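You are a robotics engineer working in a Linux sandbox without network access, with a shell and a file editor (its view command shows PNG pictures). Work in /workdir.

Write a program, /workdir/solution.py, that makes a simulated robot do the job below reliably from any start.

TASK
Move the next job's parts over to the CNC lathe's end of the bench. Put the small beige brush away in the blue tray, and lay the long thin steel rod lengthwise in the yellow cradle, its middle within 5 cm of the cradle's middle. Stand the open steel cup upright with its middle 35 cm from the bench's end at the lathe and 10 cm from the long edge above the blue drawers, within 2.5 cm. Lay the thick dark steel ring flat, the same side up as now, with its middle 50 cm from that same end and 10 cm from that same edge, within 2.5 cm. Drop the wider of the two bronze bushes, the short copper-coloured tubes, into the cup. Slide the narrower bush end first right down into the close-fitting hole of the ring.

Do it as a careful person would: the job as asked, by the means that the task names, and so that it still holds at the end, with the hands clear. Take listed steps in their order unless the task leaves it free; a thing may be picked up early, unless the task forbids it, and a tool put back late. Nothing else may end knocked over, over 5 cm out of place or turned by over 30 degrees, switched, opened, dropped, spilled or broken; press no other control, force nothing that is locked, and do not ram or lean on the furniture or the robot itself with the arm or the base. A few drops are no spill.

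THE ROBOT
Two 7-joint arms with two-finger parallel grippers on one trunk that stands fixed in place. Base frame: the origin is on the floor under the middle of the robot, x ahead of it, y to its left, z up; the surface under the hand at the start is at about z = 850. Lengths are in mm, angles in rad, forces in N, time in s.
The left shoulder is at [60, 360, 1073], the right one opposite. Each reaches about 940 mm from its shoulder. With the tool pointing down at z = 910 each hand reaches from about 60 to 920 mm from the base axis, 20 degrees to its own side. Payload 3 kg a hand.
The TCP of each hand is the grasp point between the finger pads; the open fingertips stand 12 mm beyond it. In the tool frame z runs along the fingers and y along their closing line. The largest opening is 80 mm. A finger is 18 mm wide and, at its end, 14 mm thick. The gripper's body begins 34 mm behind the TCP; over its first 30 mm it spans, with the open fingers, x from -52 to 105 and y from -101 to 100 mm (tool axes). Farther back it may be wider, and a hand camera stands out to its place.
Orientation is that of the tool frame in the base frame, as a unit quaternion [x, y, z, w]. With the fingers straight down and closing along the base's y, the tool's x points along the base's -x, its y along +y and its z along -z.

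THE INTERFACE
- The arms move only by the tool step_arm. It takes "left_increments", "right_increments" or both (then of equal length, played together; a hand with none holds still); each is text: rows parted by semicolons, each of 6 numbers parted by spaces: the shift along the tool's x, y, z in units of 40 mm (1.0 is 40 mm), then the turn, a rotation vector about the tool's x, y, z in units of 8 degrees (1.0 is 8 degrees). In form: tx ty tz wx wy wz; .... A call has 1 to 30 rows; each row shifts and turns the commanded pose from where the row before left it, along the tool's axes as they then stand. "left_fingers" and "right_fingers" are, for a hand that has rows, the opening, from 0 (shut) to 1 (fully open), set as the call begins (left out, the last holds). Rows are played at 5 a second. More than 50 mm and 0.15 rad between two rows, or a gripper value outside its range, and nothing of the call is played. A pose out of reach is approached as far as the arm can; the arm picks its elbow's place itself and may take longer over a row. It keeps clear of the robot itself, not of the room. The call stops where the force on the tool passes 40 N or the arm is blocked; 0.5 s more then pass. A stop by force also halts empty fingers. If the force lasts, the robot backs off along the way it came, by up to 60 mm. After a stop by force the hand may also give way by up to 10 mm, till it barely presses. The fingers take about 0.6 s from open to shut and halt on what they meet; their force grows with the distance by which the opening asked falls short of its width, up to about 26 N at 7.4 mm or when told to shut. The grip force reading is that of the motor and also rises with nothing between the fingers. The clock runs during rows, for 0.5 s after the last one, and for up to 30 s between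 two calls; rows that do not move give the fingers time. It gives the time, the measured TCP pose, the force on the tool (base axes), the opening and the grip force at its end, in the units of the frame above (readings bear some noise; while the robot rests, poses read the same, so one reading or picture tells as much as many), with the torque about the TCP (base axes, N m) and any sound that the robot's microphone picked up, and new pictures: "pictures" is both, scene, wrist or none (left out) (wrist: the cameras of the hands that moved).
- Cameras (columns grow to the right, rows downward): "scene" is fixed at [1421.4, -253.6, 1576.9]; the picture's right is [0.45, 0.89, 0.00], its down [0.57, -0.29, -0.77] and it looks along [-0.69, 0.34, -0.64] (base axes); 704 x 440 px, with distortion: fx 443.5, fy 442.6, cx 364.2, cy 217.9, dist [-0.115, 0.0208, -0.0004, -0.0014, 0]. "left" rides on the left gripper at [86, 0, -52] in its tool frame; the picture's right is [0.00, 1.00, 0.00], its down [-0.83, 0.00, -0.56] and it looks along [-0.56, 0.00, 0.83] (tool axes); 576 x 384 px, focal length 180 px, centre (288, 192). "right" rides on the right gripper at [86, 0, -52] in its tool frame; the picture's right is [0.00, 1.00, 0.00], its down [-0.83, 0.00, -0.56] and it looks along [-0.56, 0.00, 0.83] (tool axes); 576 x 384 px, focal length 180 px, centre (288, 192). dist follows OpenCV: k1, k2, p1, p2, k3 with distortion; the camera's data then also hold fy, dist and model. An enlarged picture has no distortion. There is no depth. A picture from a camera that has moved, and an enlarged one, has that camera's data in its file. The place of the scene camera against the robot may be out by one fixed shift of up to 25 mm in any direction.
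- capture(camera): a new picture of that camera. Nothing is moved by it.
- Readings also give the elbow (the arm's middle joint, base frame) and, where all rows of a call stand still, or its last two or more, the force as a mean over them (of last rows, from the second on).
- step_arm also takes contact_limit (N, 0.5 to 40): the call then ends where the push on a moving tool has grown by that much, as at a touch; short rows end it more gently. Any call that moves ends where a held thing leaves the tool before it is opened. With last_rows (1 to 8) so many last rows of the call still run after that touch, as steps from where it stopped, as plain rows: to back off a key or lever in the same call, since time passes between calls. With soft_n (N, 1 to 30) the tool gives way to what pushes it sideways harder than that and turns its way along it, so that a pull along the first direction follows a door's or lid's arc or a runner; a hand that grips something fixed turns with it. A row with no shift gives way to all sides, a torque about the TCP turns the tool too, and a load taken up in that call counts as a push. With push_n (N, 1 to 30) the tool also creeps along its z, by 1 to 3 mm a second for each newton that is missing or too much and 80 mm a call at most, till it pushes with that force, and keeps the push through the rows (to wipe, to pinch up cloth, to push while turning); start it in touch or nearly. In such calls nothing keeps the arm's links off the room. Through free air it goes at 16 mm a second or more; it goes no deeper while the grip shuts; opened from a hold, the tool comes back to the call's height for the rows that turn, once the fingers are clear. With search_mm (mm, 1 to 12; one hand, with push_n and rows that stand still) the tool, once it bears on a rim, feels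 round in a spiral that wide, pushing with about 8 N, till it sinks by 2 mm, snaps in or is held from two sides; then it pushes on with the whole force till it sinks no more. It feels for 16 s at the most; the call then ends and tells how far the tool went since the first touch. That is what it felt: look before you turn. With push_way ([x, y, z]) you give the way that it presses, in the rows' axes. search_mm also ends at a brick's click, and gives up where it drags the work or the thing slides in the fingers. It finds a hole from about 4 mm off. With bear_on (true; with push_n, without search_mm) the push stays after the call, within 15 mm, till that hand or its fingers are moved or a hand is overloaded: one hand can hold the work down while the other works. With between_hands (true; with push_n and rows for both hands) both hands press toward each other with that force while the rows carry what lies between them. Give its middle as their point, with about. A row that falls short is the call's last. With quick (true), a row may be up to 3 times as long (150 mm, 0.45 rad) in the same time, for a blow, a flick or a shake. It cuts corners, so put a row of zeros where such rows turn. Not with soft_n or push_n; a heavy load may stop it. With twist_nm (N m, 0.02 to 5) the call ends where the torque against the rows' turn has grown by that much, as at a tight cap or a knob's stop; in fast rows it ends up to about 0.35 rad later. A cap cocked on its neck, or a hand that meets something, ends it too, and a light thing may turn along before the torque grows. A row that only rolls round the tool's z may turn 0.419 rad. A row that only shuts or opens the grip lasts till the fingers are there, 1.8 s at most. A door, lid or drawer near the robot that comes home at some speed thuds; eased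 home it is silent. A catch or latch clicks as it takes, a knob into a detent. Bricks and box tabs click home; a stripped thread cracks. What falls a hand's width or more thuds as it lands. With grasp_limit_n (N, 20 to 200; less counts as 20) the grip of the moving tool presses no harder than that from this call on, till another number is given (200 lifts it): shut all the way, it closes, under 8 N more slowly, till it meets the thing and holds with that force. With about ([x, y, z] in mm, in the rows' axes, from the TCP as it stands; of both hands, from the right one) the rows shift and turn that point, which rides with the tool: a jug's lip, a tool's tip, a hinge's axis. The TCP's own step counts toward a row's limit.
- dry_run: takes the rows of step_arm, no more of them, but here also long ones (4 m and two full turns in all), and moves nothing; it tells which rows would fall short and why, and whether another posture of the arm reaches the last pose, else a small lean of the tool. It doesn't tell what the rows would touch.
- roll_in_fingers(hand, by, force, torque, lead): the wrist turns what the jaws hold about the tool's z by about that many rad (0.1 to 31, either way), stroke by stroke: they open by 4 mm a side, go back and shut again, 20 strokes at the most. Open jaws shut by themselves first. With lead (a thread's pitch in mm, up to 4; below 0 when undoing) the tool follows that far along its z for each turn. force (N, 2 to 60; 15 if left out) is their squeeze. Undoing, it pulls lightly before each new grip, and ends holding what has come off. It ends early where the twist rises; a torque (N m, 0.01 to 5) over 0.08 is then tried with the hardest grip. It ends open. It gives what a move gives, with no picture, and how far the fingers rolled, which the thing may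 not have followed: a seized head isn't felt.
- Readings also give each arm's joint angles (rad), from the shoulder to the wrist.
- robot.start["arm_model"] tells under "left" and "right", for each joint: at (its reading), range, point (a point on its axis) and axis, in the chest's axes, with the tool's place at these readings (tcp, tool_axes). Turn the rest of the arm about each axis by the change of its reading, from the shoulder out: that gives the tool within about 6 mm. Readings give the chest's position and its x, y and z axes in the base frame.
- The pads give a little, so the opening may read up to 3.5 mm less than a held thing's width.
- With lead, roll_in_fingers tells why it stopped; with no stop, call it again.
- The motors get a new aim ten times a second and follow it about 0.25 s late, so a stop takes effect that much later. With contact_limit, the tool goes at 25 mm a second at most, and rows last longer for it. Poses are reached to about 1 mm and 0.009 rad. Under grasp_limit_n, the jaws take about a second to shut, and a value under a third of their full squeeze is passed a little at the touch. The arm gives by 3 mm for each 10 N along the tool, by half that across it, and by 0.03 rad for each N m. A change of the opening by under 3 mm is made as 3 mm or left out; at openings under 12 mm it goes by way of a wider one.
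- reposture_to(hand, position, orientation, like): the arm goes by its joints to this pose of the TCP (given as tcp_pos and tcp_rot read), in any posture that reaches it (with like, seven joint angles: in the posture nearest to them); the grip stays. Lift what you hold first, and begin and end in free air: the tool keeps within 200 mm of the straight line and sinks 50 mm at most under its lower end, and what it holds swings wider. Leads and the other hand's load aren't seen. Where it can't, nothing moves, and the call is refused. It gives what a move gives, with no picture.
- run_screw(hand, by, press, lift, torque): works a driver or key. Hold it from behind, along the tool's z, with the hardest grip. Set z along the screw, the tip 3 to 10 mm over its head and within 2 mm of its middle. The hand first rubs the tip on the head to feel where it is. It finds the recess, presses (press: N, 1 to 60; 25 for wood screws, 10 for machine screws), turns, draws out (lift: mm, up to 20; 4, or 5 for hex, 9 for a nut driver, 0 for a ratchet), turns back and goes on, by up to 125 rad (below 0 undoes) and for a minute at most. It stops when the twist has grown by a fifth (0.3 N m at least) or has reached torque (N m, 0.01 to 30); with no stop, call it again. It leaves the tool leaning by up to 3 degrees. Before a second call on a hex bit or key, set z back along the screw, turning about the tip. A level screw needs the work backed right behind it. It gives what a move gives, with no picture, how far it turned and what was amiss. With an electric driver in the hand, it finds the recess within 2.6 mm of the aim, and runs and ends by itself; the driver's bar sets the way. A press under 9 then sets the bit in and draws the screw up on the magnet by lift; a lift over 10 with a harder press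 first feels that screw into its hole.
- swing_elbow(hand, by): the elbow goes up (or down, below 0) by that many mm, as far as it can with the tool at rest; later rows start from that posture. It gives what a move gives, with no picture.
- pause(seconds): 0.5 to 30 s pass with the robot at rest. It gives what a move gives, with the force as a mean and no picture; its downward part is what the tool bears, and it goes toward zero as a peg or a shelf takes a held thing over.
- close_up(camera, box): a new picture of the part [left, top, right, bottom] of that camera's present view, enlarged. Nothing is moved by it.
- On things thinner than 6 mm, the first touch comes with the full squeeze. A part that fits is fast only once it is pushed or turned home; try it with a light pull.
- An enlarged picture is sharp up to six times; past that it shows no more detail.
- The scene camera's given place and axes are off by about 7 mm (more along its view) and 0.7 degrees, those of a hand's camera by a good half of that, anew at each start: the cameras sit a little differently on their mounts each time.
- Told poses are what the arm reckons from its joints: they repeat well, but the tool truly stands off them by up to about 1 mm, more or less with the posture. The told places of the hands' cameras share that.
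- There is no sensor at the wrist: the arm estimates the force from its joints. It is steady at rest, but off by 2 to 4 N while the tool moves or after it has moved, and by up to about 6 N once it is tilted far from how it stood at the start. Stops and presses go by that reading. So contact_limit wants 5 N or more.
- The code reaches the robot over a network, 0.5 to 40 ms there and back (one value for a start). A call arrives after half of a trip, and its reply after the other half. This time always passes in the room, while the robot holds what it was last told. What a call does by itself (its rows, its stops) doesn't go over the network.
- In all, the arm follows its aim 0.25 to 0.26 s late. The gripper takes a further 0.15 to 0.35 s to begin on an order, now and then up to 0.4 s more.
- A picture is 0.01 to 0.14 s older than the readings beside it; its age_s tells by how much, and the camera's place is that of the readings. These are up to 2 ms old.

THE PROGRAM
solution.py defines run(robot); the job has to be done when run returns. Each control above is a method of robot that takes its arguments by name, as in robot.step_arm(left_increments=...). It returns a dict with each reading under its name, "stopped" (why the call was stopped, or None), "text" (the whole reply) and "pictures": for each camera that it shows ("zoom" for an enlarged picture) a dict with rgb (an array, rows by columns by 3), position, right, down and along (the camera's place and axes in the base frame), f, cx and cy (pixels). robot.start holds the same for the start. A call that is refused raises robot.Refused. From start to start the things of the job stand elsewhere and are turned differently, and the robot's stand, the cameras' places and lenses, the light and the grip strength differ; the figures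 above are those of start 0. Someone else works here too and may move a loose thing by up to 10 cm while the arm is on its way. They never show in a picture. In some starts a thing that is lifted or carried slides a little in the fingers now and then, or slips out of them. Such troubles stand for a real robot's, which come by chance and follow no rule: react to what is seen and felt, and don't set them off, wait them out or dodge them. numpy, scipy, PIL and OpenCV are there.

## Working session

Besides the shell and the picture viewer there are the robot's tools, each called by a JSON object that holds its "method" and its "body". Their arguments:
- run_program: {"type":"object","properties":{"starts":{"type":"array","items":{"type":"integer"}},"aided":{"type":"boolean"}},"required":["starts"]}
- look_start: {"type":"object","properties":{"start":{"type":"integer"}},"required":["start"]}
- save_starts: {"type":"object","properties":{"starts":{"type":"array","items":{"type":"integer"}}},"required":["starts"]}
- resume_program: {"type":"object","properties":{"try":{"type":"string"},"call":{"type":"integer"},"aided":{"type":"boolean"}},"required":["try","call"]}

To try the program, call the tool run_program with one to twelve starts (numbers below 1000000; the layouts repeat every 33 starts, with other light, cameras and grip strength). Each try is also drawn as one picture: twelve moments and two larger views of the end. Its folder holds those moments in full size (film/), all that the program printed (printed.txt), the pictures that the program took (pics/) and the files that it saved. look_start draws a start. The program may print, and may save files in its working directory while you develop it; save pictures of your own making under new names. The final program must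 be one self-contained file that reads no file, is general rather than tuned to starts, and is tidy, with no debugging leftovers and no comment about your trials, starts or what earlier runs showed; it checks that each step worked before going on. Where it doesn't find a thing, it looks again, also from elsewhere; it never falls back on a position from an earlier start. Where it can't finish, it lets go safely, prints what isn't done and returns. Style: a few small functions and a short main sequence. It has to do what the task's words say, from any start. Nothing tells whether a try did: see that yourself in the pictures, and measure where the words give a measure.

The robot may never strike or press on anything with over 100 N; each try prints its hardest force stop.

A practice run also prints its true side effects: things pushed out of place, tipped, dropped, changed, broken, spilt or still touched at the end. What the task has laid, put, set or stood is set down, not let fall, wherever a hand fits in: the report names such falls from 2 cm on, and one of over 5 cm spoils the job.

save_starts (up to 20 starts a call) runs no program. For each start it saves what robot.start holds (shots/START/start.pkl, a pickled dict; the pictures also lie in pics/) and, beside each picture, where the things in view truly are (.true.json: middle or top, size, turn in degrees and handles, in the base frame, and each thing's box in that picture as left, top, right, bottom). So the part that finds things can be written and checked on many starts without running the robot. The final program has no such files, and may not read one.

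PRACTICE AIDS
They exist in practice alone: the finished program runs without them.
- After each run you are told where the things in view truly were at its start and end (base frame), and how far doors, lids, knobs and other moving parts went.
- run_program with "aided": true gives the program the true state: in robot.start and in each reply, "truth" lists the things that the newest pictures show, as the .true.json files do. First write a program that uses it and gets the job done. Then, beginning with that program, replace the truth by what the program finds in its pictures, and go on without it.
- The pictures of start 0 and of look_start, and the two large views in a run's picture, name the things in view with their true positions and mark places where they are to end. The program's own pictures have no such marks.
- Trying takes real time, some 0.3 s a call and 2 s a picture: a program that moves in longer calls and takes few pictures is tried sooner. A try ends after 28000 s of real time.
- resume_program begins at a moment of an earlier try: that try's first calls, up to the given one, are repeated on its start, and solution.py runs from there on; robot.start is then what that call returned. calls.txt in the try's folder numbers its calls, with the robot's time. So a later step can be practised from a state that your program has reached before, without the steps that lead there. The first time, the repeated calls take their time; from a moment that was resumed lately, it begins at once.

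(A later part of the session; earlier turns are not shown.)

View /workdir/dev/m1.png

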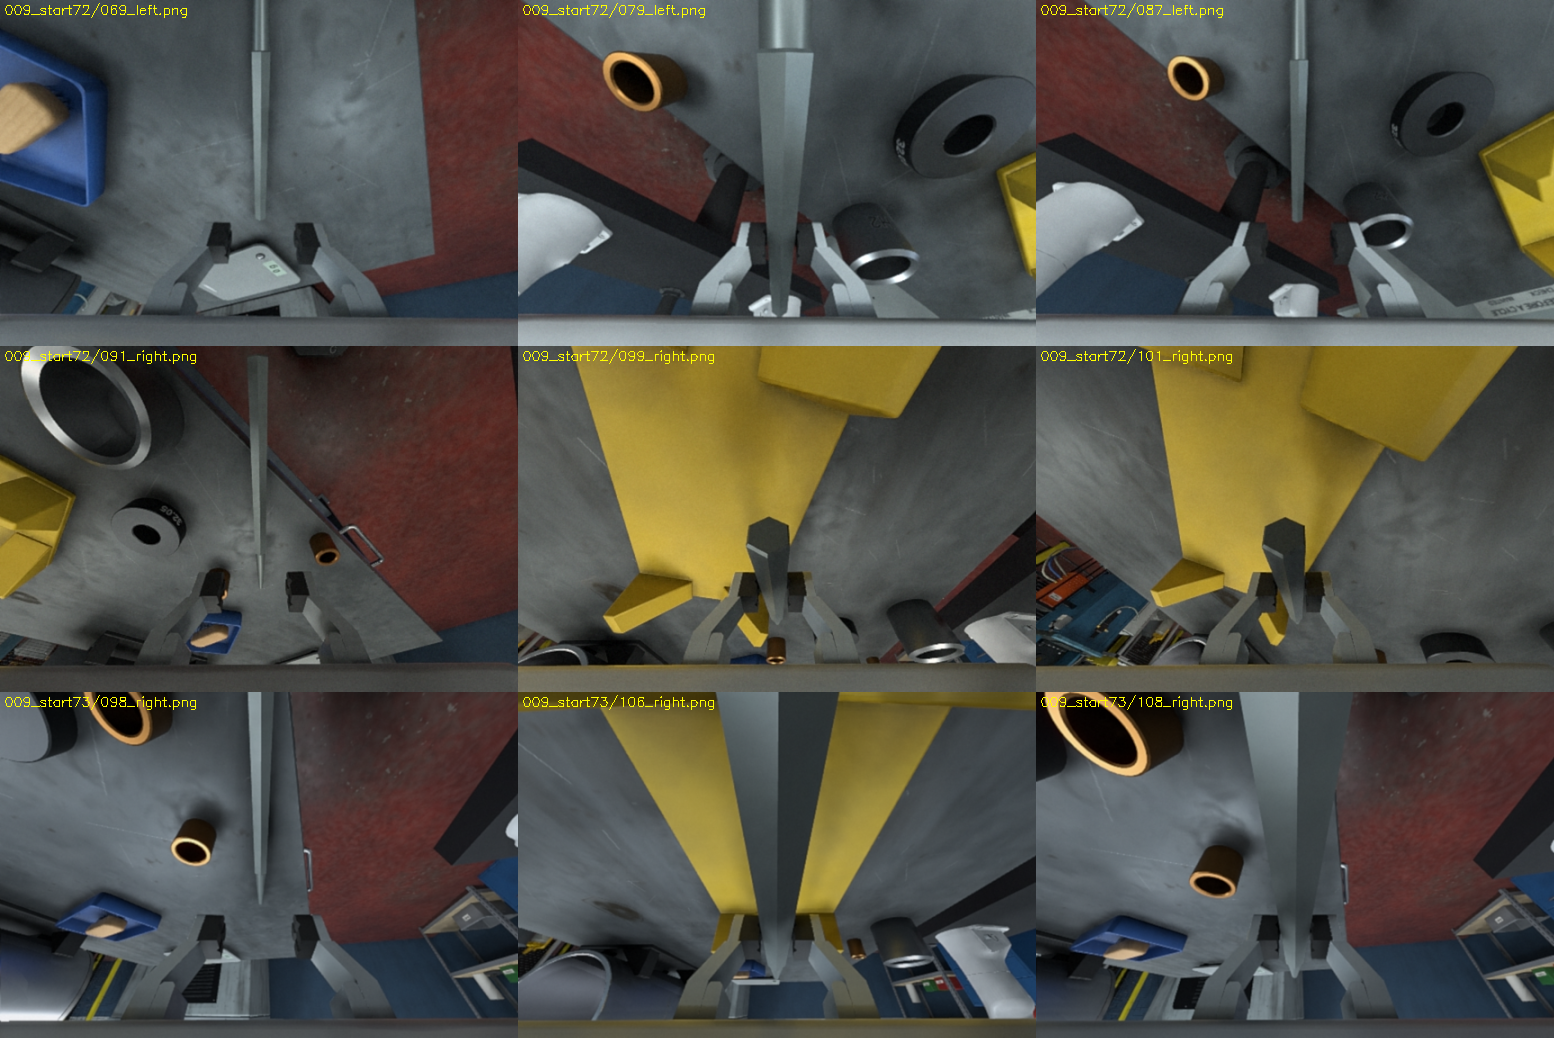

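```bash
cd /workdir/dev && wc -l p*.py hooks.py && cat p1_core.py
```

```text
  153 p1_core.py
  216 p2_things.py
  175 p3_cell.py
  218 p3_sight.py
   48 p3_truth.py
  230 p4_job.py
   26 plan_test.py
   74 hooks.py
 1140 total
"""Moves the next job's parts to the lathe's end of the bench.

Lengths are in mm, angles in rad. A pose is a 4 x 4 matrix in the base frame. A hand's pose is
that of its TCP with z up from the fingers and x away from its camera.
"""
from contextlib import suppress
from dataclasses import dataclass, field, replace
from itertools import product

import cv2
import numpy as np
from scipy.optimize import least_squares
from scipy.spatial.transform import Rotation

BENCH = 850.0            # height of the bench top
HOVER = 980.0            # height of an empty hand that travels
CARRY = 925.0            # height of a carried thing's foot
FLIP = np.array([-1.0, 1.0, -1.0])      # from a hand's axes to its tool's axes


class Trouble(Exception):
    """A step did not work."""


# ---------------------------------------------------------------- poses

def pose(x=0.0, y=0.0, z=0.0, yaw=0.0, lean_x=0.0, lean_y=0.0):
    """Poses turned by yaw, then leaned so that their lower end swings toward (lean_x, lean_y)."""
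    x, y, z, yaw, lean_x, lean_y = np.broadcast_arrays(x, y, z, yaw, lean_x, lean_y)
    zero = np.zeros(x.size)
    turn = (Rotation.from_rotvec(np.c_[lean_y.ravel(), -lean_x.ravel(), zero])
            * Rotation.from_rotvec(np.c_[zero, zero, yaw.ravel()]))
    out = np.tile(np.eye(4), (x.size, 1, 1))
    out[:, :3, :3], out[:, :3, 3] = turn.as_matrix(), np.c_[x.ravel(), y.ravel(), z.ravel()]
    return out.reshape(x.shape + (4, 4))


def poses(*values):
    """The poses for all combinations of the given values."""
    return pose(*np.array(list(product(*map(np.atleast_1d, values))), float).T)


def numbers(p):
    """The six numbers that pose() takes."""
    swing = -p[..., :2, 2]
    size = np.linalg.norm(swing, axis=-1, keepdims=True)
    lean = swing * np.arctan2(size, p[..., 2, 2:3]) / np.maximum(size, 1e-9)
    yaw = np.arctan2(p[..., 1, 0] - p[..., 0, 1], p[..., 0, 0] + p[..., 1, 1])
    return np.concatenate([p[..., :3, 3], yaw[..., None], lean], -1)


def apply(p, points):
    return points @ np.swapaxes(p[..., :3, :3], -1, -2) + p[..., None, :3, 3]


def raised(p, by):
    return pose(z=by) @ p


def apart(p, q):
    """The distance of two poses along the bench."""
    return np.linalg.norm(p[..., :2, 3] - q[..., :2, 3], axis=-1)


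def wrap(angle):
    return (angle + np.pi) % (2 * np.pi) - np.pi


def grid(*values):
    return np.array(list(product(*map(np.atleast_1d, values))), float)


# ---------------------------------------------------------------- arms

class Arm:
    """One arm: its last readings, its reach and its moves."""
    STRETCH, WRIST_UP, WRIST_BACK = 719.0, 207.0, 88.0

    def __init__(self, robot, name):
        self.robot, self.name = robot, name
        self.side = 1 if name == "left" else -1
        self.shoulder = np.add(robot.start["chest position"], robot.start["arm_model"][name]["point"][0])
        self.rest = pose(470, self.side * 340, 1100)
        self.camera_error = np.zeros(6)
        self.shut = False
        self.read(robot.start)

    def read(self, reply):
        self.pose = pose(*reply[self.name + "_tcp_pos"])
        self.pose[:3, :3] = Rotation.from_quat(reply[self.name + "_tcp_rot"]).as_matrix() * FLIP
        self.width = reply[self.name + "_grip_width"]

    def spare_reach(self, p):
        way = apply(p, np.array([[0, 0, self.WRIST_UP]]))[..., 0, :] - self.shoulder
        up = (way * p[..., :3, 2]).sum(-1)
        out = np.sqrt((way ** 2).sum(-1) - up ** 2)
        return self.STRETCH - np.hypot(out - self.WRIST_BACK, up)

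    def wrist(self, p):
        """The yaw at the middle of the last joint's range, and how far the pose is turned from it."""
        n = numbers(p)
        middle = np.arctan2(n[..., 1] - self.shoulder[1], n[..., 0] - self.shoulder[0]) - self.side * np.pi / 4
        return middle, wrap(n[..., 3] - middle)

    def play(self, rows, opening=None, **options):
        options[self.name + "_increments"] = ";".join(" ".join(f"{v:.5f}" for v in row) for row in rows)
        if opening is not None:
            options[self.name + "_fingers"], self.shut = opening / 80, opening == 0
        reply = self.robot.step_arm(**options)
        self.read(reply)
        return not reply["stopped"]

    def move(self, goal, step=48.0, **options):
        """Goes straight to a pose, easing in and out; tells whether it got there with no stop."""
        ends = np.array([self.pose, goal])
        first, last = np.c_[numbers(ends)[:, :3], sum(self.wrist(ends)), numbers(ends)[:, 4:]]
        way = last - first
        count = int(1.5 * max(np.linalg.norm(way[:3]) / step, np.linalg.norm(way[3:]) / 0.145)) + 2
        s = np.linspace(0, 1, count + 1)
        return self.follow(pose(*(first + np.outer(s * s * (3 - 2 * s), way)).T), **options)

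    def follow(self, path, **options):
        steps = np.linalg.inv(path[:-1]) @ path[1:]
        turns = np.degrees(Rotation.from_matrix(steps[:, :3, :3]).as_rotvec())
        rows = np.c_[steps[:, :3, 3] * FLIP / 40, turns * FLIP / 8]
        return all(self.play(rows[i:i + 30], **options) for i in range(0, len(rows), 30))

    def rise(self, height, **options):
        by = height - self.pose[2, 3]
        return by < 3 or self.move(raised(self.pose, by), step=20, **options)

    def travel(self, goal, **options):
        """Takes the empty hand to a pose by a way over everything on the bench."""
        if not (self.rise(min(HOVER, goal[2, 3])) and self.move(goal, **options)):
            raise Trouble(f"the {self.name} arm was stopped on its way")

    def grip(self, opening):
        return self.play(np.zeros((4, 6)), opening)

    def holds(self):
        return self.shut and self.width > 4


def hand_points(opening):
    """Points on the underside of a hand with its fingers at this opening."""
    half = opening / 2
    finger = np.r_[grid([-9, 0, 9], [half, half + 7, half + 14], -12),
                   grid([-10, 10], half + 19, 13), grid([-10, 10], half + 24, 22)]
    body = np.r_[grid([-20, 0, 20], np.linspace(-101, 101, 21), 34), grid([-28, 28], np.linspace(-100, 100, 9), 95)]
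    block = grid([29, 40, 52], [-17, 0, 17], 44)
    camera = np.r_[grid(-90, [-22, 0, 22], 46), grid([-106, -72, -50], [-22, 0, 22], 62)]
    return np.r_[finger, finger * [1, -1, 1], body, block, camera]
```

```bash
cd /workdir/dev && cat p2_things.py
```

```text
# ---------------------------------------------------------------- things

@dataclass(eq=False)
class Thing:
    """A thing on the bench. Its own origin is the middle of its foot, its own x its long way."""
    name: str
    blocks: list                    # what it takes up: x, y, half length, half width, rounding, height
    turns: int = 2                  # in how many turns about z it looks the same
    floor: float = 0.0              # height of the floor on which it bears other things
    width: float = 0.0              # between the shut fingers
    opening: float = 0.0            # of the fingers that go round it
    grasps: list = field(default_factory=list)      # the hand's pose in the thing's frame, and its cost
    pose: np.ndarray = None         # where it was last seen or put
    lost: bool = True               # whether it has to be looked for
    blocked: list = field(default_factory=list)     # the poses that a hand could not get down to
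    track: list = field(default_factory=list)       # its sightings since it last moved

    def turned(self, p):
        """For each pose, all those that look the same."""
        return p[..., None, :, :] @ pose(yaw=np.arange(self.turns) * 2 * np.pi / self.turns)

    def top(self):
        return np.array([[0.0, 0.0, self.blocks[0][5]]])

    def box(self):
        _, _, a, b, _, height = self.blocks[0]
        return grid([-a, a], [-b, b], [0, height])

    def footprint(self):
        _, _, a, b, rounding, _ = self.blocks[0]
        if rounding >= a:
            return circle(a, 0, 24)
        return grid(np.linspace(-a, a, int(a / 4)), [-b, 0, b], 0)


def circle(radius, z, count):
    angle = np.arange(count) * 2 * np.pi / count
    return np.c_[radius * np.cos(angle), radius * np.sin(angle), np.full(count, float(z))]


def grasps(along, across, height, leans, rolls=(0,), lean_cost=0.08):
    """Grasps with the middle of the pads at the given places, leaned by so many degrees."""
    found = []
    for x, y, lean, roll in grid(along, across, leans, rolls):
        hand = pose(x, y, height, 0, np.radians(lean), np.radians(roll)) @ pose(z=3.5)
        lowest = apply(hand, hand_points(40))[:, 2].min()
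        if lowest > -6:
            cost = lean_cost * abs(lean) + abs(roll) + ((x - np.mean(along)) / 30) ** 2
            found.append((raised(hand, max(0, 2 - lowest)), cost))
    return found


def round_thing(name, radius, height, **rest):
    return Thing(name, [(0, 0, radius, radius, radius, height)], turns=24, **rest)


def make_things():
    leans = (0, -8, 8, -16, 16)
    walls = [(0, s * 58.5, 85, 1.5, 0, 30) for s in (-1, 1)] + [(s * 83.5, 0, 1.5, 60, 0, 30) for s in (-1, 1)]
    wedges = [(a * 130, b * y, 20, half, 0, top) for a, b in product((-1, 1), repeat=2)
              for y, half, top in ((54, 31, 28), (64, 21, 45), (74, 11, 62))]
    return [
        Thing("cradle", [(0, 0, 150, 85, 0, 10)] + wedges, floor=10),
        Thing("tray", [(0, 0, 85, 60, 0, 4)] + walls, floor=4),
        Thing("brush", [(0, 0, 47.5, 18, 0, 34)], width=36, opening=56,
              grasps=grasps((-26, -13, 0, 13, 26), 0, 25, (0, -12, 12, -22, 22, 30, 38))),
        Thing("rod", [(0, 0, 150, 9, 0, 16)], turns=1, width=17, opening=40,
              grasps=[(g @ pose(yaw=yaw), cost) for g, cost in grasps(-28, 0, 8, (0, -14, 14), (0, -7, 7))
                      for yaw in (0, np.pi)]),
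        round_thing("cup", 35, 60, floor=8, width=70, opening=80, grasps=grasps(0, 0, 37, leans, lean_cost=0.5)),
        round_thing("ring", 40, 25, width=26, opening=39, grasps=grasps(0, (-26.6, 26.6), 16, leans, lean_cost=0.5)),
        round_thing("wide bush", 20, 35, width=39, opening=58, grasps=grasps(0, 0, 27, leans, lean_cost=0.5)),
        round_thing("narrow bush", 16, 35, width=31.5, opening=50, grasps=grasps(0, 0, 26.5, leans, lean_cost=3)),
    ]


# ---------------------------------------------------------------- planning

PLACES = {"cup": pose(100, 350), "ring": pose(100, 500)}      # from the long edge and from the lathe's end
RELAY_COST = 10


@dataclass
class Goal:
    """Where a thing is to go."""
    thing: Thing
    sites: callable                 # gives the poses that will do, with their costs
    reached: callable = None
    host: Thing = None              # what takes the thing up
    deliver: callable = None        # how it gets there, unless it is plainly set down


def clearance(points, things, floor):
    """For each set of points, how near it comes to those parts of the things that stand over a floor."""
    least = np.full(len(points), 60.0)
    points = points.astype(np.float32)
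    middles = points[:, :, :2].mean(1)
    spread = np.linalg.norm(points[:, :, :2] - middles[:, None], axis=-1).max(initial=0)
    for thing in things:
        for x, y, a, b, rounding, height in thing.blocks:
            block = (thing.pose @ pose(x, y)).astype(np.float32)
            top = block[2, 3] + height
            near = np.linalg.norm(middles - block[:2, 3], axis=1) < spread + np.hypot(a, b) + 60
            if top > floor + 1 and near.any():
                out = np.abs((points[near, :, :2] - block[:2, 3]) @ block[:2, :2]) - np.float32([a, b]) + rounding
                beside = np.hypot(*np.maximum(out, 0).transpose(2, 0, 1)) - rounding
                least[near] = np.minimum(least[near], np.maximum(beside, points[near, :, 2] - top).min(1))
    return least


def squeeze(room, least, ample):
    """A cost that grows as room gets short."""
    return np.where(room < least, np.inf, 10 * (np.maximum(ample - room, 0) / (ample - least)) ** 2)


def hover_over(hand):
    return raised(hand, np.maximum(HOVER - hand[..., 2, 3], 60))


def hand_costs(arm, thing, grasp, sites, others):
    """For each site of the thing, the best pose of a hand that has it in this grasp, and its cost."""
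    hands = thing.turned(sites) @ grasp
    turn = arm.wrist(hands)[1]
    cost = (squeeze(np.minimum(arm.spare_reach(hands), arm.spare_reach(hover_over(hands)) + 4), 8, 40)
            + squeeze(2.86 - np.abs(turn), 0.15, 0.6) + 0.3 * np.abs(turn - arm.side * np.pi / 4))
    for blocked in thing.blocked:
        cost += 15 * (np.abs(hands - blocked)[..., :3, :] < [0.4, 0.4, 0.4, 10]).all((-1, -2))
    able = np.isfinite(cost)
    room = clearance(apply(hands[able], hand_points(thing.opening)), others, sites[:, 2, 3].min())
    cost[able] += squeeze(room, 4, 22)
    best = np.arange(len(sites)), cost.argmin(1)
    return hands[best], cost[best]


def best_moves(arm, thing, fixed, fixed_costs, sites, others):
    """For each site, the best move of one arm between it and one of the fixed sites: cost, grasp, hand."""
    best = [(np.inf, None, None)] * len(sites)
    for grasp, grasp_cost in thing.grasps:
        hands, costs = hand_costs(arm, thing, grasp, fixed, others)
        i = (costs + fixed_costs).argmin()
        if np.isfinite(costs[i]):
            totals = grasp_cost + costs[i] + fixed_costs[i] + hand_costs(arm, thing, grasp, sites, others)[1]
            best = [old if old[0] <= total else (total, grasp, hands[i]) for old, total in zip(best, totals)]
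    return best


def with_room(thing, sites, costs, others, least, ample):
    """Those sites that leave room round the thing, the best first, with their costs."""
    room = clearance(apply(sites, thing.footprint()), others, sites[:, 2, 3].min())
    costs = costs + squeeze(room, least, ample)
    order = np.argsort(costs)[:np.isfinite(costs).sum()]
    return sites[order], costs[order]


def free_sites(cell, thing):
    """Places on the bare bench between the arms."""
    yaws = 0 if thing.turns > 2 else np.radians(np.arange(0, 360 // thing.turns, 15))
    sites = poses(cell.corner[0, 3] + np.arange(50, 280, 20), np.arange(-200, 201, 20), BENCH, yaws)
    sites = sites[np.min([apart(sites, cell.corner @ place) for place in PLACES.values()], axis=0) > 110]
    costs = (sites[:, 1, 3] / 150) ** 2 + ((sites[:, 0, 3] - cell.corner[0, 3] - 120) / 100) ** 2
    far = np.max([np.linalg.norm(sites[:, :2, 3] - arm.shoulder[:2], axis=1) for arm in cell.arms], axis=0)
    sites, costs = with_room(thing, sites, costs + squeeze(820 - far, 0, 60), cell.others(thing), 8, 45)
    return sites[:250], costs[:250]


def plan(cell, goal):
    """The next move toward a goal, or None: the arm, its grasp, its pose at the thing, and the goal of this move."""
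    thing = goal.thing
    others, here = cell.others(thing), thing.pose[None]
    sites, costs = goal.sites()
    if not len(sites):
        return None
    options = []
    for arm in cell.arms:
        moves = best_moves(arm, thing, here, np.zeros(1), sites, others)
        options += [(cost + extra, arm, grasp, hand, goal) for (cost, grasp, hand), extra in zip(moves, costs)]
    spots, spot_costs = free_sites(cell, thing)
    if min(option[0] for option in options) > RELAY_COST and len(spots):
        onward = np.min([[move[0] for move in best_moves(arm, thing, sites, costs, spots, others)]
                         for arm in cell.arms], axis=0) + spot_costs
        relay = Goal(thing, lambda: with_room(thing, spots, onward, cell.others(thing), 8, 12))
        for arm in cell.arms:
            moves = best_moves(arm, thing, here, np.zeros(1), spots, others)
            options += [(cost + extra + RELAY_COST, arm, grasp, hand, relay)
                        for (cost, grasp, hand), extra in zip(moves, onward)]
    cost, *move = min(options, key=lambda option: option[0])
    return move if np.isfinite(cost) else None


def aside(cell, thing):
    return Goal(thing, lambda: free_sites(cell, thing))


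def plan_clearing(cell, goal):
    """The next move of a loose thing that is in the way of a goal."""
    for other in cell.others(goal.thing):
        if other.grasps and other is not goal.host:
            kept, other.pose = other.pose, None
            helps = plan(cell, goal)
            other.pose = kept
            move = helps and plan(cell, aside(cell, other))
            if move:
                return move
    raise Trouble(f"no hand can bring the {goal.thing.name} to its place")


def best_landing(cell, arm, grasp, goal):
    """The pose in which the hand sets down what it holds."""
    sites, costs = goal.sites()
    if len(sites):
        hands, hand_cost = hand_costs(arm, goal.thing, grasp, sites, cell.others(goal.thing))
        total = costs + hand_cost + 0.3 * np.abs(arm.wrist(hands)[1] - arm.wrist(arm.pose)[1])
        if np.isfinite(total.min()):
            return hands[total.argmin()]
    raise Trouble(f"the {goal.thing.name} cannot be set down")
```

```bash
cd /workdir/dev && cat p3_sight.py
```

```text
# ---------------------------------------------------------------- how things look

def marks(line, count, facing=0, radius=0.0, reverse=0.0):
    """Marks spread along an edge whose brighter side is on its left.

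    A mark holds its place, the edge's way, the side from which it shows (facing: 1 from the right, -1 from the
    left, 0 from above), the radius of a round body about the line, and the credit for reversed contrast."""
    line = np.asarray(line, float)
    legs = np.diff(line, axis=0)
    run = np.r_[0, np.cumsum(np.linalg.norm(legs, axis=1))]
    at = (np.arange(count) + 0.5) * run[-1] / count
    leg = np.searchsorted(run, at) - 1
    way = legs[leg] / np.diff(run)[leg, None]
    side = facing * np.cross(way, [0, 0, 1]) if facing else np.tile([0, 0, 1], (count, 1))
    return np.c_[line[leg] + way * (at - run[leg])[:, None], way, side, np.zeros(count) + radius, np.full(count, reverse)]


def loop(a, b, rounding, z):
    """A closed outline with rounded corners, anticlockwise."""
    corners = np.repeat([[1, 1, 0], [-1, 1, 0], [-1, -1, 0], [1, -1, 0]], 24, axis=0)
    line = circle(rounding, z, 96) + corners * [a - rounding, b - rounding, 0]
    return np.r_[line, line[:1]]


def rim(radius, z, count, hole=False, **rest):
    return marks(loop(radius, radius, radius, z)[::-1 if hole else 1], count, **rest)


def flanks(start, end, count, radius, **rest):
    """The two outlines of a round body."""
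    return np.r_[marks([start, end], count, radius=radius, **rest),
                 marks([end, start], count, radius=np.flip(radius), **rest)]


def walls(top, foot, count):
    """The outline of a solid with upright walls: its top where these face away, else its foot."""
    return np.r_[marks(top, count, facing=-1), marks(top * [1, 1, 0] + [0, 0, foot], count, facing=1)]


@dataclass(eq=False)
class Looks:
    """What a thing shows in a picture."""
    colour: str
    spots: np.ndarray       # points that have this colour
    edges: list             # groups of marks, each with the layer of the picture in which it shows


def bush_looks(radius):
    return Looks("tan", circle(radius - 2.5, 35, 12),
                 [("warm", rim(radius - 0.25, 35, 32)), ("light", rim(radius - 5.4, 35, 32, hole=True)),
                  ("warm", np.r_[rim(radius - 1, 0, 20, facing=1), flanks([0, 0, 3], [0, 0, 30], 5, radius - 0.5)])])


def rod_looks():
    butt, shoulder, tip, taper = [-150, 0, 8], [60, 0, 8], [150, 0, 8], np.linspace(6.5, 3, 10)
    return Looks("green", grid(np.linspace(-145, 55, 20), [-3, 3], 10), [
        ("light", flanks(butt, shoulder, 16, 8.6, reverse=0.7)),
        ("green", np.r_[flanks(butt, shoulder, 16, 8.6), flanks(shoulder, tip, 10, taper)]),
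        ("light", np.r_[flanks(shoulder, tip, 10, taper - 1.5, reverse=0.3),
                        marks([[-150, 8, 8], [-150, 4.6, 16], [-150, -4.6, 16], [-150, -8, 8]], 6, reverse=0.7),
                        marks([[60, -8, 8], [60, -4.6, 16], [60, 4.6, 16], [60, 8, 8]], 4, reverse=1)])])


def make_looks():
    half = np.array([[150, -85, 62], [150, -23, 10], [150, 23, 10], [150, 85, 62], [110, 85, 62], [110, 85, 10],
                     [-110, 85, 10], [-110, 85, 62], [-150, 85, 62]], float)
    return {
        "corner": Looks("grey", grid([30, 100, 170], [30, 100, 170], 0),
                        [("cold", marks([[0, 600, 0], [0, 100, 0]], 40)), ("light", marks([[450, 0, 0], [10, 0, 0]], 40))]),
        "cradle": Looks("yellow", grid([-90, 90], [-60, -30, 30, 60], 10),
                        [("yellow", walls(np.r_[half, half[1:] * [-1, -1, 1]], 0, 90))]),
        "tray": Looks("blue", grid([-70, 0, 70], [-48, 48], 20), [("blue", walls(loop(85, 60, 8, 30), 0, 70))]),
        "brush": Looks("beige", grid([-32, -11, 11, 32], [-8, 8], 33), [("tan", walls(loop(47, 17.5, 13, 33), 17, 50))]),
        "rod": rod_looks(),
        "cup": Looks("grey", circle(30, 60, 12),
                     [("light", rim(25.7, 60, 36, hole=True)), ("light", rim(35, 60, 36, reverse=0.7)),
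                      ("light", np.r_[rim(35, 1, 24, facing=1, reverse=1), flanks([0, 0, 3], [0, 0, 55], 6, 35, reverse=1)])]),
        "ring": Looks("grey", circle(28, 25, 12),
                      [("light", rim(16, 24.5, 36, hole=True)), ("light", rim(39.7, 1, 36, facing=1, reverse=1)),
                       ("light", np.r_[rim(39, 24, 36, facing=1, reverse=0.5), rim(40, 24.5, 36, facing=-1, reverse=1)])]),
        "wide bush": bush_looks(20),
        "narrow bush": bush_looks(16),
    }


# ---------------------------------------------------------------- pictures

def ramp(value, low, high):
    return np.clip((value - low) / (high - low), 0, 1)


def sample(image, pixels):
    return cv2.remap(image, pixels, None, cv2.INTER_LINEAR)


def slopes(layer, noise, blur=1.0):
    """The layer's gradient, scaled so that every clear edge has a crest of about one."""
    slope = np.dstack(np.gradient(cv2.GaussianBlur(layer, (0, 0), blur))[::-1])
    return slope / (cv2.dilate(np.linalg.norm(slope, axis=2), np.ones((5, 5))) + noise)[..., None]


def mount(error):
    """The small shift and turn by which a camera sits off its told place."""
    out = pose(*error[:3])
    out[:3, :3] = Rotation.from_rotvec(error[3:]).as_matrix()
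    return out


class View:
    """A picture of a hand's camera."""
    BENCH_POINTS = grid(np.arange(590, 950, 12), np.arange(-500, 650, 12), BENCH)

    def __init__(self, picture, hand, opening, error=np.zeros(6)):
        self.told = pose(*picture["position"])
        self.told[:3, :3] = np.array([picture["right"], picture["down"], picture["along"]]).T
        self.camera = self.told @ mount(error)
        self.f, self.centre = picture["f"], np.array([picture["cx"], picture["cy"]]) - 0.5
        rgb = cv2.GaussianBlur(picture["rgb"].astype(np.float32) / 255, (0, 0), 0.7)
        self.open = np.ones(rgb.shape[:2], np.float32)
        for side in (1, -1):
            self.hide(hand, np.r_[grid([-11, 11], side * (opening / 2 + np.array([-3, 17])), -14),
                                  grid([-11, 11], side * (opening / 2 - 3), 14),
                                  grid([-14, 14], side * (opening / 2 + np.array([6, 42])), 34)])
        self.hide(hand, grid([-23, 23], [-104, 104], [32, 50]))
        self.colours = self.sort_colours(rgb)
        self.bronze = cv2.dilate(cv2.blur(self.colours["tan"], (3, 3)), np.ones((5, 5)))
        warm = rgb[..., 0] - rgb[..., 2]
        self.slopes = {name: slopes(self.colours[name], 0.03, 1.6) for name in ("tan", "yellow", "blue", "green")}
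        self.slopes.update(light=slopes(np.log(rgb.mean(2) + 0.05), 0.012), warm=slopes(warm, 0.006),
                           cold=slopes(-warm, 0.003))

    def sort_colours(self, rgb):
        """How much each pixel has of each colour. The rod is a shade greener than the bench."""
        hue, saturation, value = cv2.split(cv2.cvtColor(rgb, cv2.COLOR_RGB2HSV))
        strong = ramp(saturation, 0.2, 0.34) * ramp(saturation * value, 0.02, 0.06)
        colours = {name: strong * ramp(hue, low - 3, low + 3) * ramp(hue, high + 3, high - 3)
                   for name, low, high in (("tan", 20, 42), ("yellow", 42, 64), ("blue", 208, 232))}
        grey = 1 - strong
        green = cv2.GaussianBlur(np.log((rgb[..., 1] + 0.04) / (rgb @ np.float32([0.4, 0, 0.6]) + 0.04)), (0, 0), 1)
        bench = self.pixels(apply(np.linalg.inv(self.camera), self.BENCH_POINTS))[None]
        bare = sample(grey * self.open, bench) > 0.9
        green -= np.median(sample(green, bench)[bare]) if bare.any() else 0
        return dict(colours, grey=grey, green=grey * ramp(green, 0, 0.025),
                    beige=colours["tan"] * ramp(saturation, 0.58, 0.48) * ramp(value, 0.25, 0.4))

    def hide(self, frame, corners):
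        pixels = self.pixels(apply(np.linalg.inv(self.camera) @ frame, corners))
        cv2.fillConvexPoly(self.open, cv2.convexHull(pixels.astype(np.int32)), 0)

    def shift(self, error, point):
        """How far a point that was seen moves along its level with a better guess of the camera's error."""
        camera = self.told @ mount(error)
        ray = camera[:3, :3] @ apply(np.linalg.inv(self.camera), point)[0]
        return (camera[:3, 3] + ray * (point[0, 2] - camera[2, 3]) / ray[2] - point[0])[:2]

    def pixels(self, points):
        return (points[..., :2] * (self.f / np.maximum(points[..., 2:], 10)) + self.centre).astype(np.float32)

    def on_plane(self, pixels, z):
        rays = np.c_[(pixels - self.centre) / self.f, np.ones(len(pixels))] @ self.camera[:3, :3].T
        return self.camera[:3, 3] + rays * ((z - self.camera[2, 3]) / np.minimum(rays[:, 2], -0.05))[:, None]

    def match(self, layer, group, frames, free):
        """For each pose: how well the marks lie on edges, how many are in view, and how many face the camera."""
        place = apply(frames, group[:, :3])
        way, side = (group[:, i:i + 3] @ frames[:, :3, :3].transpose(0, 2, 1) for i in (3, 6))
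        normal = np.cross(way, place)
        normal /= np.linalg.norm(normal, axis=-1, keepdims=True)
        pixels = self.pixels(place - group[:, 9:10] * normal)
        slope = sample(self.slopes[layer], pixels) / np.linalg.norm(normal[..., :2], axis=-1, keepdims=True)
        across = slope[..., 0] * normal[..., 0] + slope[..., 1] * normal[..., 1]
        along = slope[..., 0] * normal[..., 1] - slope[..., 1] * normal[..., 0]
        fit = np.maximum(np.maximum(across, -across * group[:, 10]) - along ** 2 / (np.abs(across) + 0.3), 0)
        faces = (side * place).sum(-1) < 0
        shows = faces * sample(free, pixels)
        return (fit * shows).sum(1) / (shows.sum(1) + 0.01), shows.sum(1), faces.sum(1)

    def score(self, looks, sites, every=1):
        """How well the picture shows a thing at each of these poses, and how much of it would be in view."""
        frames = (np.linalg.inv(self.camera) @ sites).astype(np.float32)
        free = self.open * (1 - self.bronze) if looks.colour == "grey" else self.open
        fit, shows, faces = np.array([self.match(layer, group[::every].astype(np.float32), frames, free)
                                      for layer, group in looks.edges]).transpose(1, 0, 2)
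        fit = np.exp((shows * np.log(fit + 0.02)).sum(0) / (shows.sum(0) + 1e-6)) - 0.02
        share = shows.sum(0) / np.maximum(faces.sum(0), 1)
        spots = self.pixels(apply(frames, looks.spots.astype(np.float32)))
        free = sample(free, spots)
        colour = (sample(self.colours[looks.colour], spots) * free).sum(1) / (free.sum(1) + 0.01)
        return fit * ramp(share, 0.1, 0.7) * ramp(colour, 0.1, 0.55), share

    def guesses(self, looks, levels, count, rng):
        """Poses on these levels that put a mark of the thing's first group on one of the picture's edges."""
        layer, group = looks.edges[0]
        slope = self.slopes[layer]
        crests = np.argwhere(np.linalg.norm(slope, axis=2) * self.open > 0.4)
        if not len(crests):
            return np.zeros((0, 4, 4))
        rows, columns = crests[rng.integers(len(crests), size=count)].T
        m, level = rng.choice(group, count), rng.choice(levels, count)
        pixels, across = np.c_[columns, rows], slope[rows, columns]
        here = self.on_plane(pixels, level + m[:, 2])
        way = self.on_plane(pixels + across[:, ::-1] * [-1, 1], level + m[:, 2]) - here
        yaw = np.arctan2(way[:, 1], way[:, 0]) - np.arctan2(m[:, 4], m[:, 3])
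        return pose(*here.T, yaw) @ pose(*-(m[:, :3] + m[:, 9:10] * np.cross(m[:, 3:6], [0, 0, 1])).T)

    def settle(self, looks, sites, rng, reach=60.0):
        """Shifts and turns poses till they fit; gives the best and its score."""
        extent = np.abs(looks.edges[0][1][:, :2]).max()
        for keep, size in zip((10, 8, 6, 4, 2, 1, 1, 1), np.geomspace(reach, 2, 8)):
            sites = sites[np.argsort(-self.score(looks, sites)[0])[:keep]]
            steps = rng.choice([-size, 0, size], (150, 3)) * 30 ** -rng.random((150, 3))
            steps[0] = 0
            tried = sites[:, None] @ pose(steps[:, 0], steps[:, 1], 0, steps[:, 2] / extent)
            scores = self.score(looks, tried.reshape(-1, 4, 4))[0].reshape(len(sites), -1)
            sites = tried[np.arange(len(sites)), scores.argmax(1)]
        return sites[scores.max(1).argmax()], scores.max()
```

```bash
cd /workdir/dev && cat p3_cell.py
```

```text
# ---------------------------------------------------------------- the cell

class Cell:
    """The two arms, and what their cameras have shown of the bench."""
    HOSTS = {"wide bush": "cup", "narrow bush": "ring"}

    def __init__(self, robot):
        self.robot, self.rng = robot, np.random.default_rng(0)
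        self.arms = self.left, self.right = Arm(robot, "left"), Arm(robot, "right")
        self.things = {thing.name: thing for thing in make_things()}
        self.looks = make_looks()
        self.corner = None      # of the bench at the lathe: x runs from the long edge, y from the end
        self.tracks = []

    def others(self, thing):
        return [other for other in self.things.values() if other is not thing and other.pose is not None]

    def go(self, arm, goal, **options):
        """Takes an empty hand to a pose, with the other arm out of the way."""
        for other in self.arms:
            if other is not arm and apart(other.pose, other.rest) > 20:
                other.travel(other.rest)
        arm.travel(goal, **options)

    def view(self, arm):
        picture = self.robot.capture(camera=arm.name)["pictures"][arm.name]
        return View(picture, arm.pose, arm.width, arm.camera_error)

    def level(self, thing, sites):
        """The height of what would bear a thing at each site."""
        level = np.full(len(sites), BENCH)
        for other in self.others(thing):
            if other.name in ("cradle", "tray"):
                local = apply(np.linalg.inv(other.pose), sites[:, :3, 3])
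                level[(np.abs(local[:, :2]) < other.blocks[0][2:4]).all(1)] += other.floor
        return level

    def possible(self, thing, sites):
        """Which sites lie on the bench, at the right height, and near where the thing was."""
        corner = (500, -680) if self.corner is None else self.corner[:2, 3]
        good = (np.abs(sites[:, :2, 3] - corner - [260, 770]) < [270, 620]).all(1)
        good &= np.abs(sites[:, 2, 3] - self.level(thing, sites)) < 1
        return good if thing.lost else good & (apart(sites, thing.pose) < 170)

    def expect(self, thing, site):
        """Notes where a thing should have come to rest."""
        x, y, _, yaw = numbers(site)[:4]
        thing.pose, thing.track = pose(x, y, self.level(thing, site[None])[0], yaw if thing.turns <= 2 else 0), []

    def fit(self, view, thing, sites, reach):
        """The pose near these sites that fits the picture best, and its score."""
        looks = self.looks[thing.name]
        if not len(sites):
            return None, 0
        site, score = view.settle(looks, sites[np.argsort(-view.score(looks, sites, 3)[0])[:200]], self.rng, reach)
        if thing.name == "rod":
            site, score = view.settle(looks, site @ poses(np.arange(-120, 121, 3), 0, 0, [0, np.pi]), self.rng, 15)
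        return (site, score) if self.possible(thing, site[None])[0] else (None, 0)

    def fit_sunk(self, view, bush, host):
        """The same for a bush that is in the cup or the ring, where only its top shows."""
        play, heights = (np.arange(-7, 7.1, 0.7), host.floor) if host.floor else ([-1, 0, 1], np.arange(-3, 28, 0.5))
        sites = pose(*host.pose[:3, 3]) @ poses(play, play, heights)
        looks = self.looks[bush.name]
        scores = view.score(replace(looks, edges=looks.edges[:2]), sites)[0]
        return sites[scores.argmax()], scores.max()

    def locate(self, view, thing):
        """The pose in which the picture shows a thing, with its score; that is 0 if it doesn't show."""
        found = [(None, 0)]
        if thing.pose is not None and view.score(self.looks[thing.name], thing.pose[None])[1][0] > 0.4:
            site, score = self.fit(view, thing, thing.pose[None], 15)
            found += [(site, score)] if score > 0.4 and apart(site, thing.pose) < 25 else []
        if found[-1][1] < 0.62:
            sites = view.guesses(self.looks[thing.name], BENCH + np.array([0, 0, 4, 10]), 30000, self.rng)
            site, score = self.fit(view, thing, sites[self.possible(thing, sites)], 60)
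            found += [(site, score)] if score > max(0.48, found[-1][1] + 0.04) else []
        host = self.things.get(self.HOSTS.get(thing.name))
        if host and host.pose is not None:
            site, score = self.fit_sunk(view, thing, host)
            if score > 0.4 and (score > found[-1][1] or apart(found[-1][0], host.pose) < 40):
                found += [(site, score)]
        site, score = found[-1]
        return (site, score) if score and np.linalg.norm(site[:3, 3] - view.camera[:3, 3]) < 520 else (None, 0)

    def look(self, arm, expected=None, held=None, grasp=None):
        """Takes a picture and notes where it shows things; an expected thing that doesn't show is lost."""
        view = self.view(arm)
        if held:
            view.hide(arm.pose @ np.linalg.inv(grasp), held.box())
        if expected:
            expected.lost = True
        seen = {}
        for thing in self.things.values():
            site, score = (None, 0) if thing is held else self.locate(view, thing)
            if score and not self.mistaken(view, thing, site, score):
                self.note(arm, view, thing, site, score)
                seen[thing] = score
        self.calibrate()
        for thing in seen:
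            thing.pose = pose(*view.shift(arm.camera_error, apply(thing.pose, thing.top()))) @ thing.pose
        self.scores = {thing.name: round(float(score), 2) for thing, score in seen.items()}
        return seen

    def mistaken(self, view, thing, site, score):
        """Whether the other bush fits better in the place of this one."""
        return thing.name in self.HOSTS and apart(site, thing.pose if thing.pose is not None else pose()) > 15 and any(
            view.settle(self.looks[name], site[None], self.rng, 8)[1] > score for name in self.HOSTS if name != thing.name)

    def note(self, arm, view, thing, site, score):
        """Keeps a sighting; those of round things also serve to calibrate the cameras."""
        if thing.pose is None or apart(site, thing.pose) > 20:
            thing.track = []
        if thing.turns > 2:
            site = pose(*site[:3, 3])
        elif thing.turns == 2 and thing.pose is not None and site[:2, 0] @ thing.pose[:2, 0] < 0:
            site = site @ pose(yaw=np.pi)
        thing.pose, thing.lost = site, False
        if thing.turns > 2 and score > 0.5 and site[2, 3] == BENCH:
            if not thing.track:
                self.tracks.append(thing.track)
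            top = apply(site, thing.top())
            ray = apply(np.linalg.inv(view.camera), top)[0]
            doubt = 0.4 + 0.003 * (ray @ ray) / (view.camera[2, 3] - top[0, 2])
            thing.track.append((self.arms.index(arm), view.told, ray, top[0, 2], doubt))

    def calibrate(self):
        """Finds the cameras' errors with which all sightings of each round thing agree best."""
        tracks = [[np.array(part) for part in zip(*track)] for track in self.tracks if len(track) > 1]
        scale = np.array([2.2, 2.2, 5, 0.004, 0.004, 0.004])

        def misfits(errors):
            mounts = np.array([mount(error * scale) for error in errors.reshape(2, 6)])
            out = [errors]
            for arm, told, ray, z, doubt in tracks:
                camera = told @ mounts[arm]
                ray = np.einsum("nij,nj->ni", camera[:, :3, :3], ray)
                place = camera[:, :2, 3] + ray[:, :2] * ((z - camera[:, 2, 3]) / ray[:, 2])[:, None]
                out.append(((place - np.average(place, 0, doubt ** -2)) / doubt[:, None]).ravel())
            return np.concatenate(out)
        errors = least_squares(misfits, np.ravel([arm.camera_error / scale for arm in self.arms]), loss="soft_l1").x
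        self.left.camera_error, self.right.camera_error = errors.reshape(2, 6) * scale

    def survey(self):
        """Looks at the bench from several heights and sides, and finds its corner."""
        for arm, lookouts in ((self.left, [(630, 420, 1090, 0), (640, 150, 1000, 1.1), (630, 150, 1090, -0.3), (640, 150, 1000, -1.7)]),
                              (self.right, [(640, 0, 1000, 1.9), (630, -20, 1090, 0.3), (640, 0, 1000, -1.1)])):
            for lookout in lookouts:
                self.go(arm, pose(*lookout), opening=80)
                self.look(arm)
        for lookout in ((630, -300, 1070, 0), (640, -320, 1030, -0.5), (600, -280, 1110, -0.2)):
            self.go(self.right, pose(*lookout))
            view, looks = self.view(self.right), self.looks["corner"]
            site, score = view.settle(looks, poses(np.arange(440, 680, 3), np.arange(-760, -440, 5), BENCH), self.rng, 10)
            if score > 0.55:
                self.corner, self.scores = site, score
                return
        raise Trouble("the bench's end was not found")

    def find(self, thing):
        """Looks for a lost thing: where it last was, then all along the bench."""
        places = [] if thing.pose is None else [(*thing.pose[:2, 3], z, turn) for z, turn in ((1010, 0), (1040, 1.4), (1000, -1.2))]
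        places += [(x, y, 1050, turn) for turn in (0, 1.2) for y in (-250, 0, 200, 400, 600) for x in (620, 780)]
        for x, y, z, turn in places:
            if not thing.lost:
                return
            arm = min(self.arms, key=lambda arm: np.hypot(*(arm.shoulder[:2] - [x, y])))
            way = np.array([x, max(y, self.corner[1, 3] + 280)]) - arm.shoulder[:2]
            self.go(arm, pose(*(arm.shoulder[:2] + way * min(1, 700 / np.hypot(*way))), z,
                              np.arctan2(way[1], way[0]) - arm.side * turn), opening=80)
            self.look(arm)
        if thing.lost:
            raise Trouble(f"the {thing.name} was not found")
```

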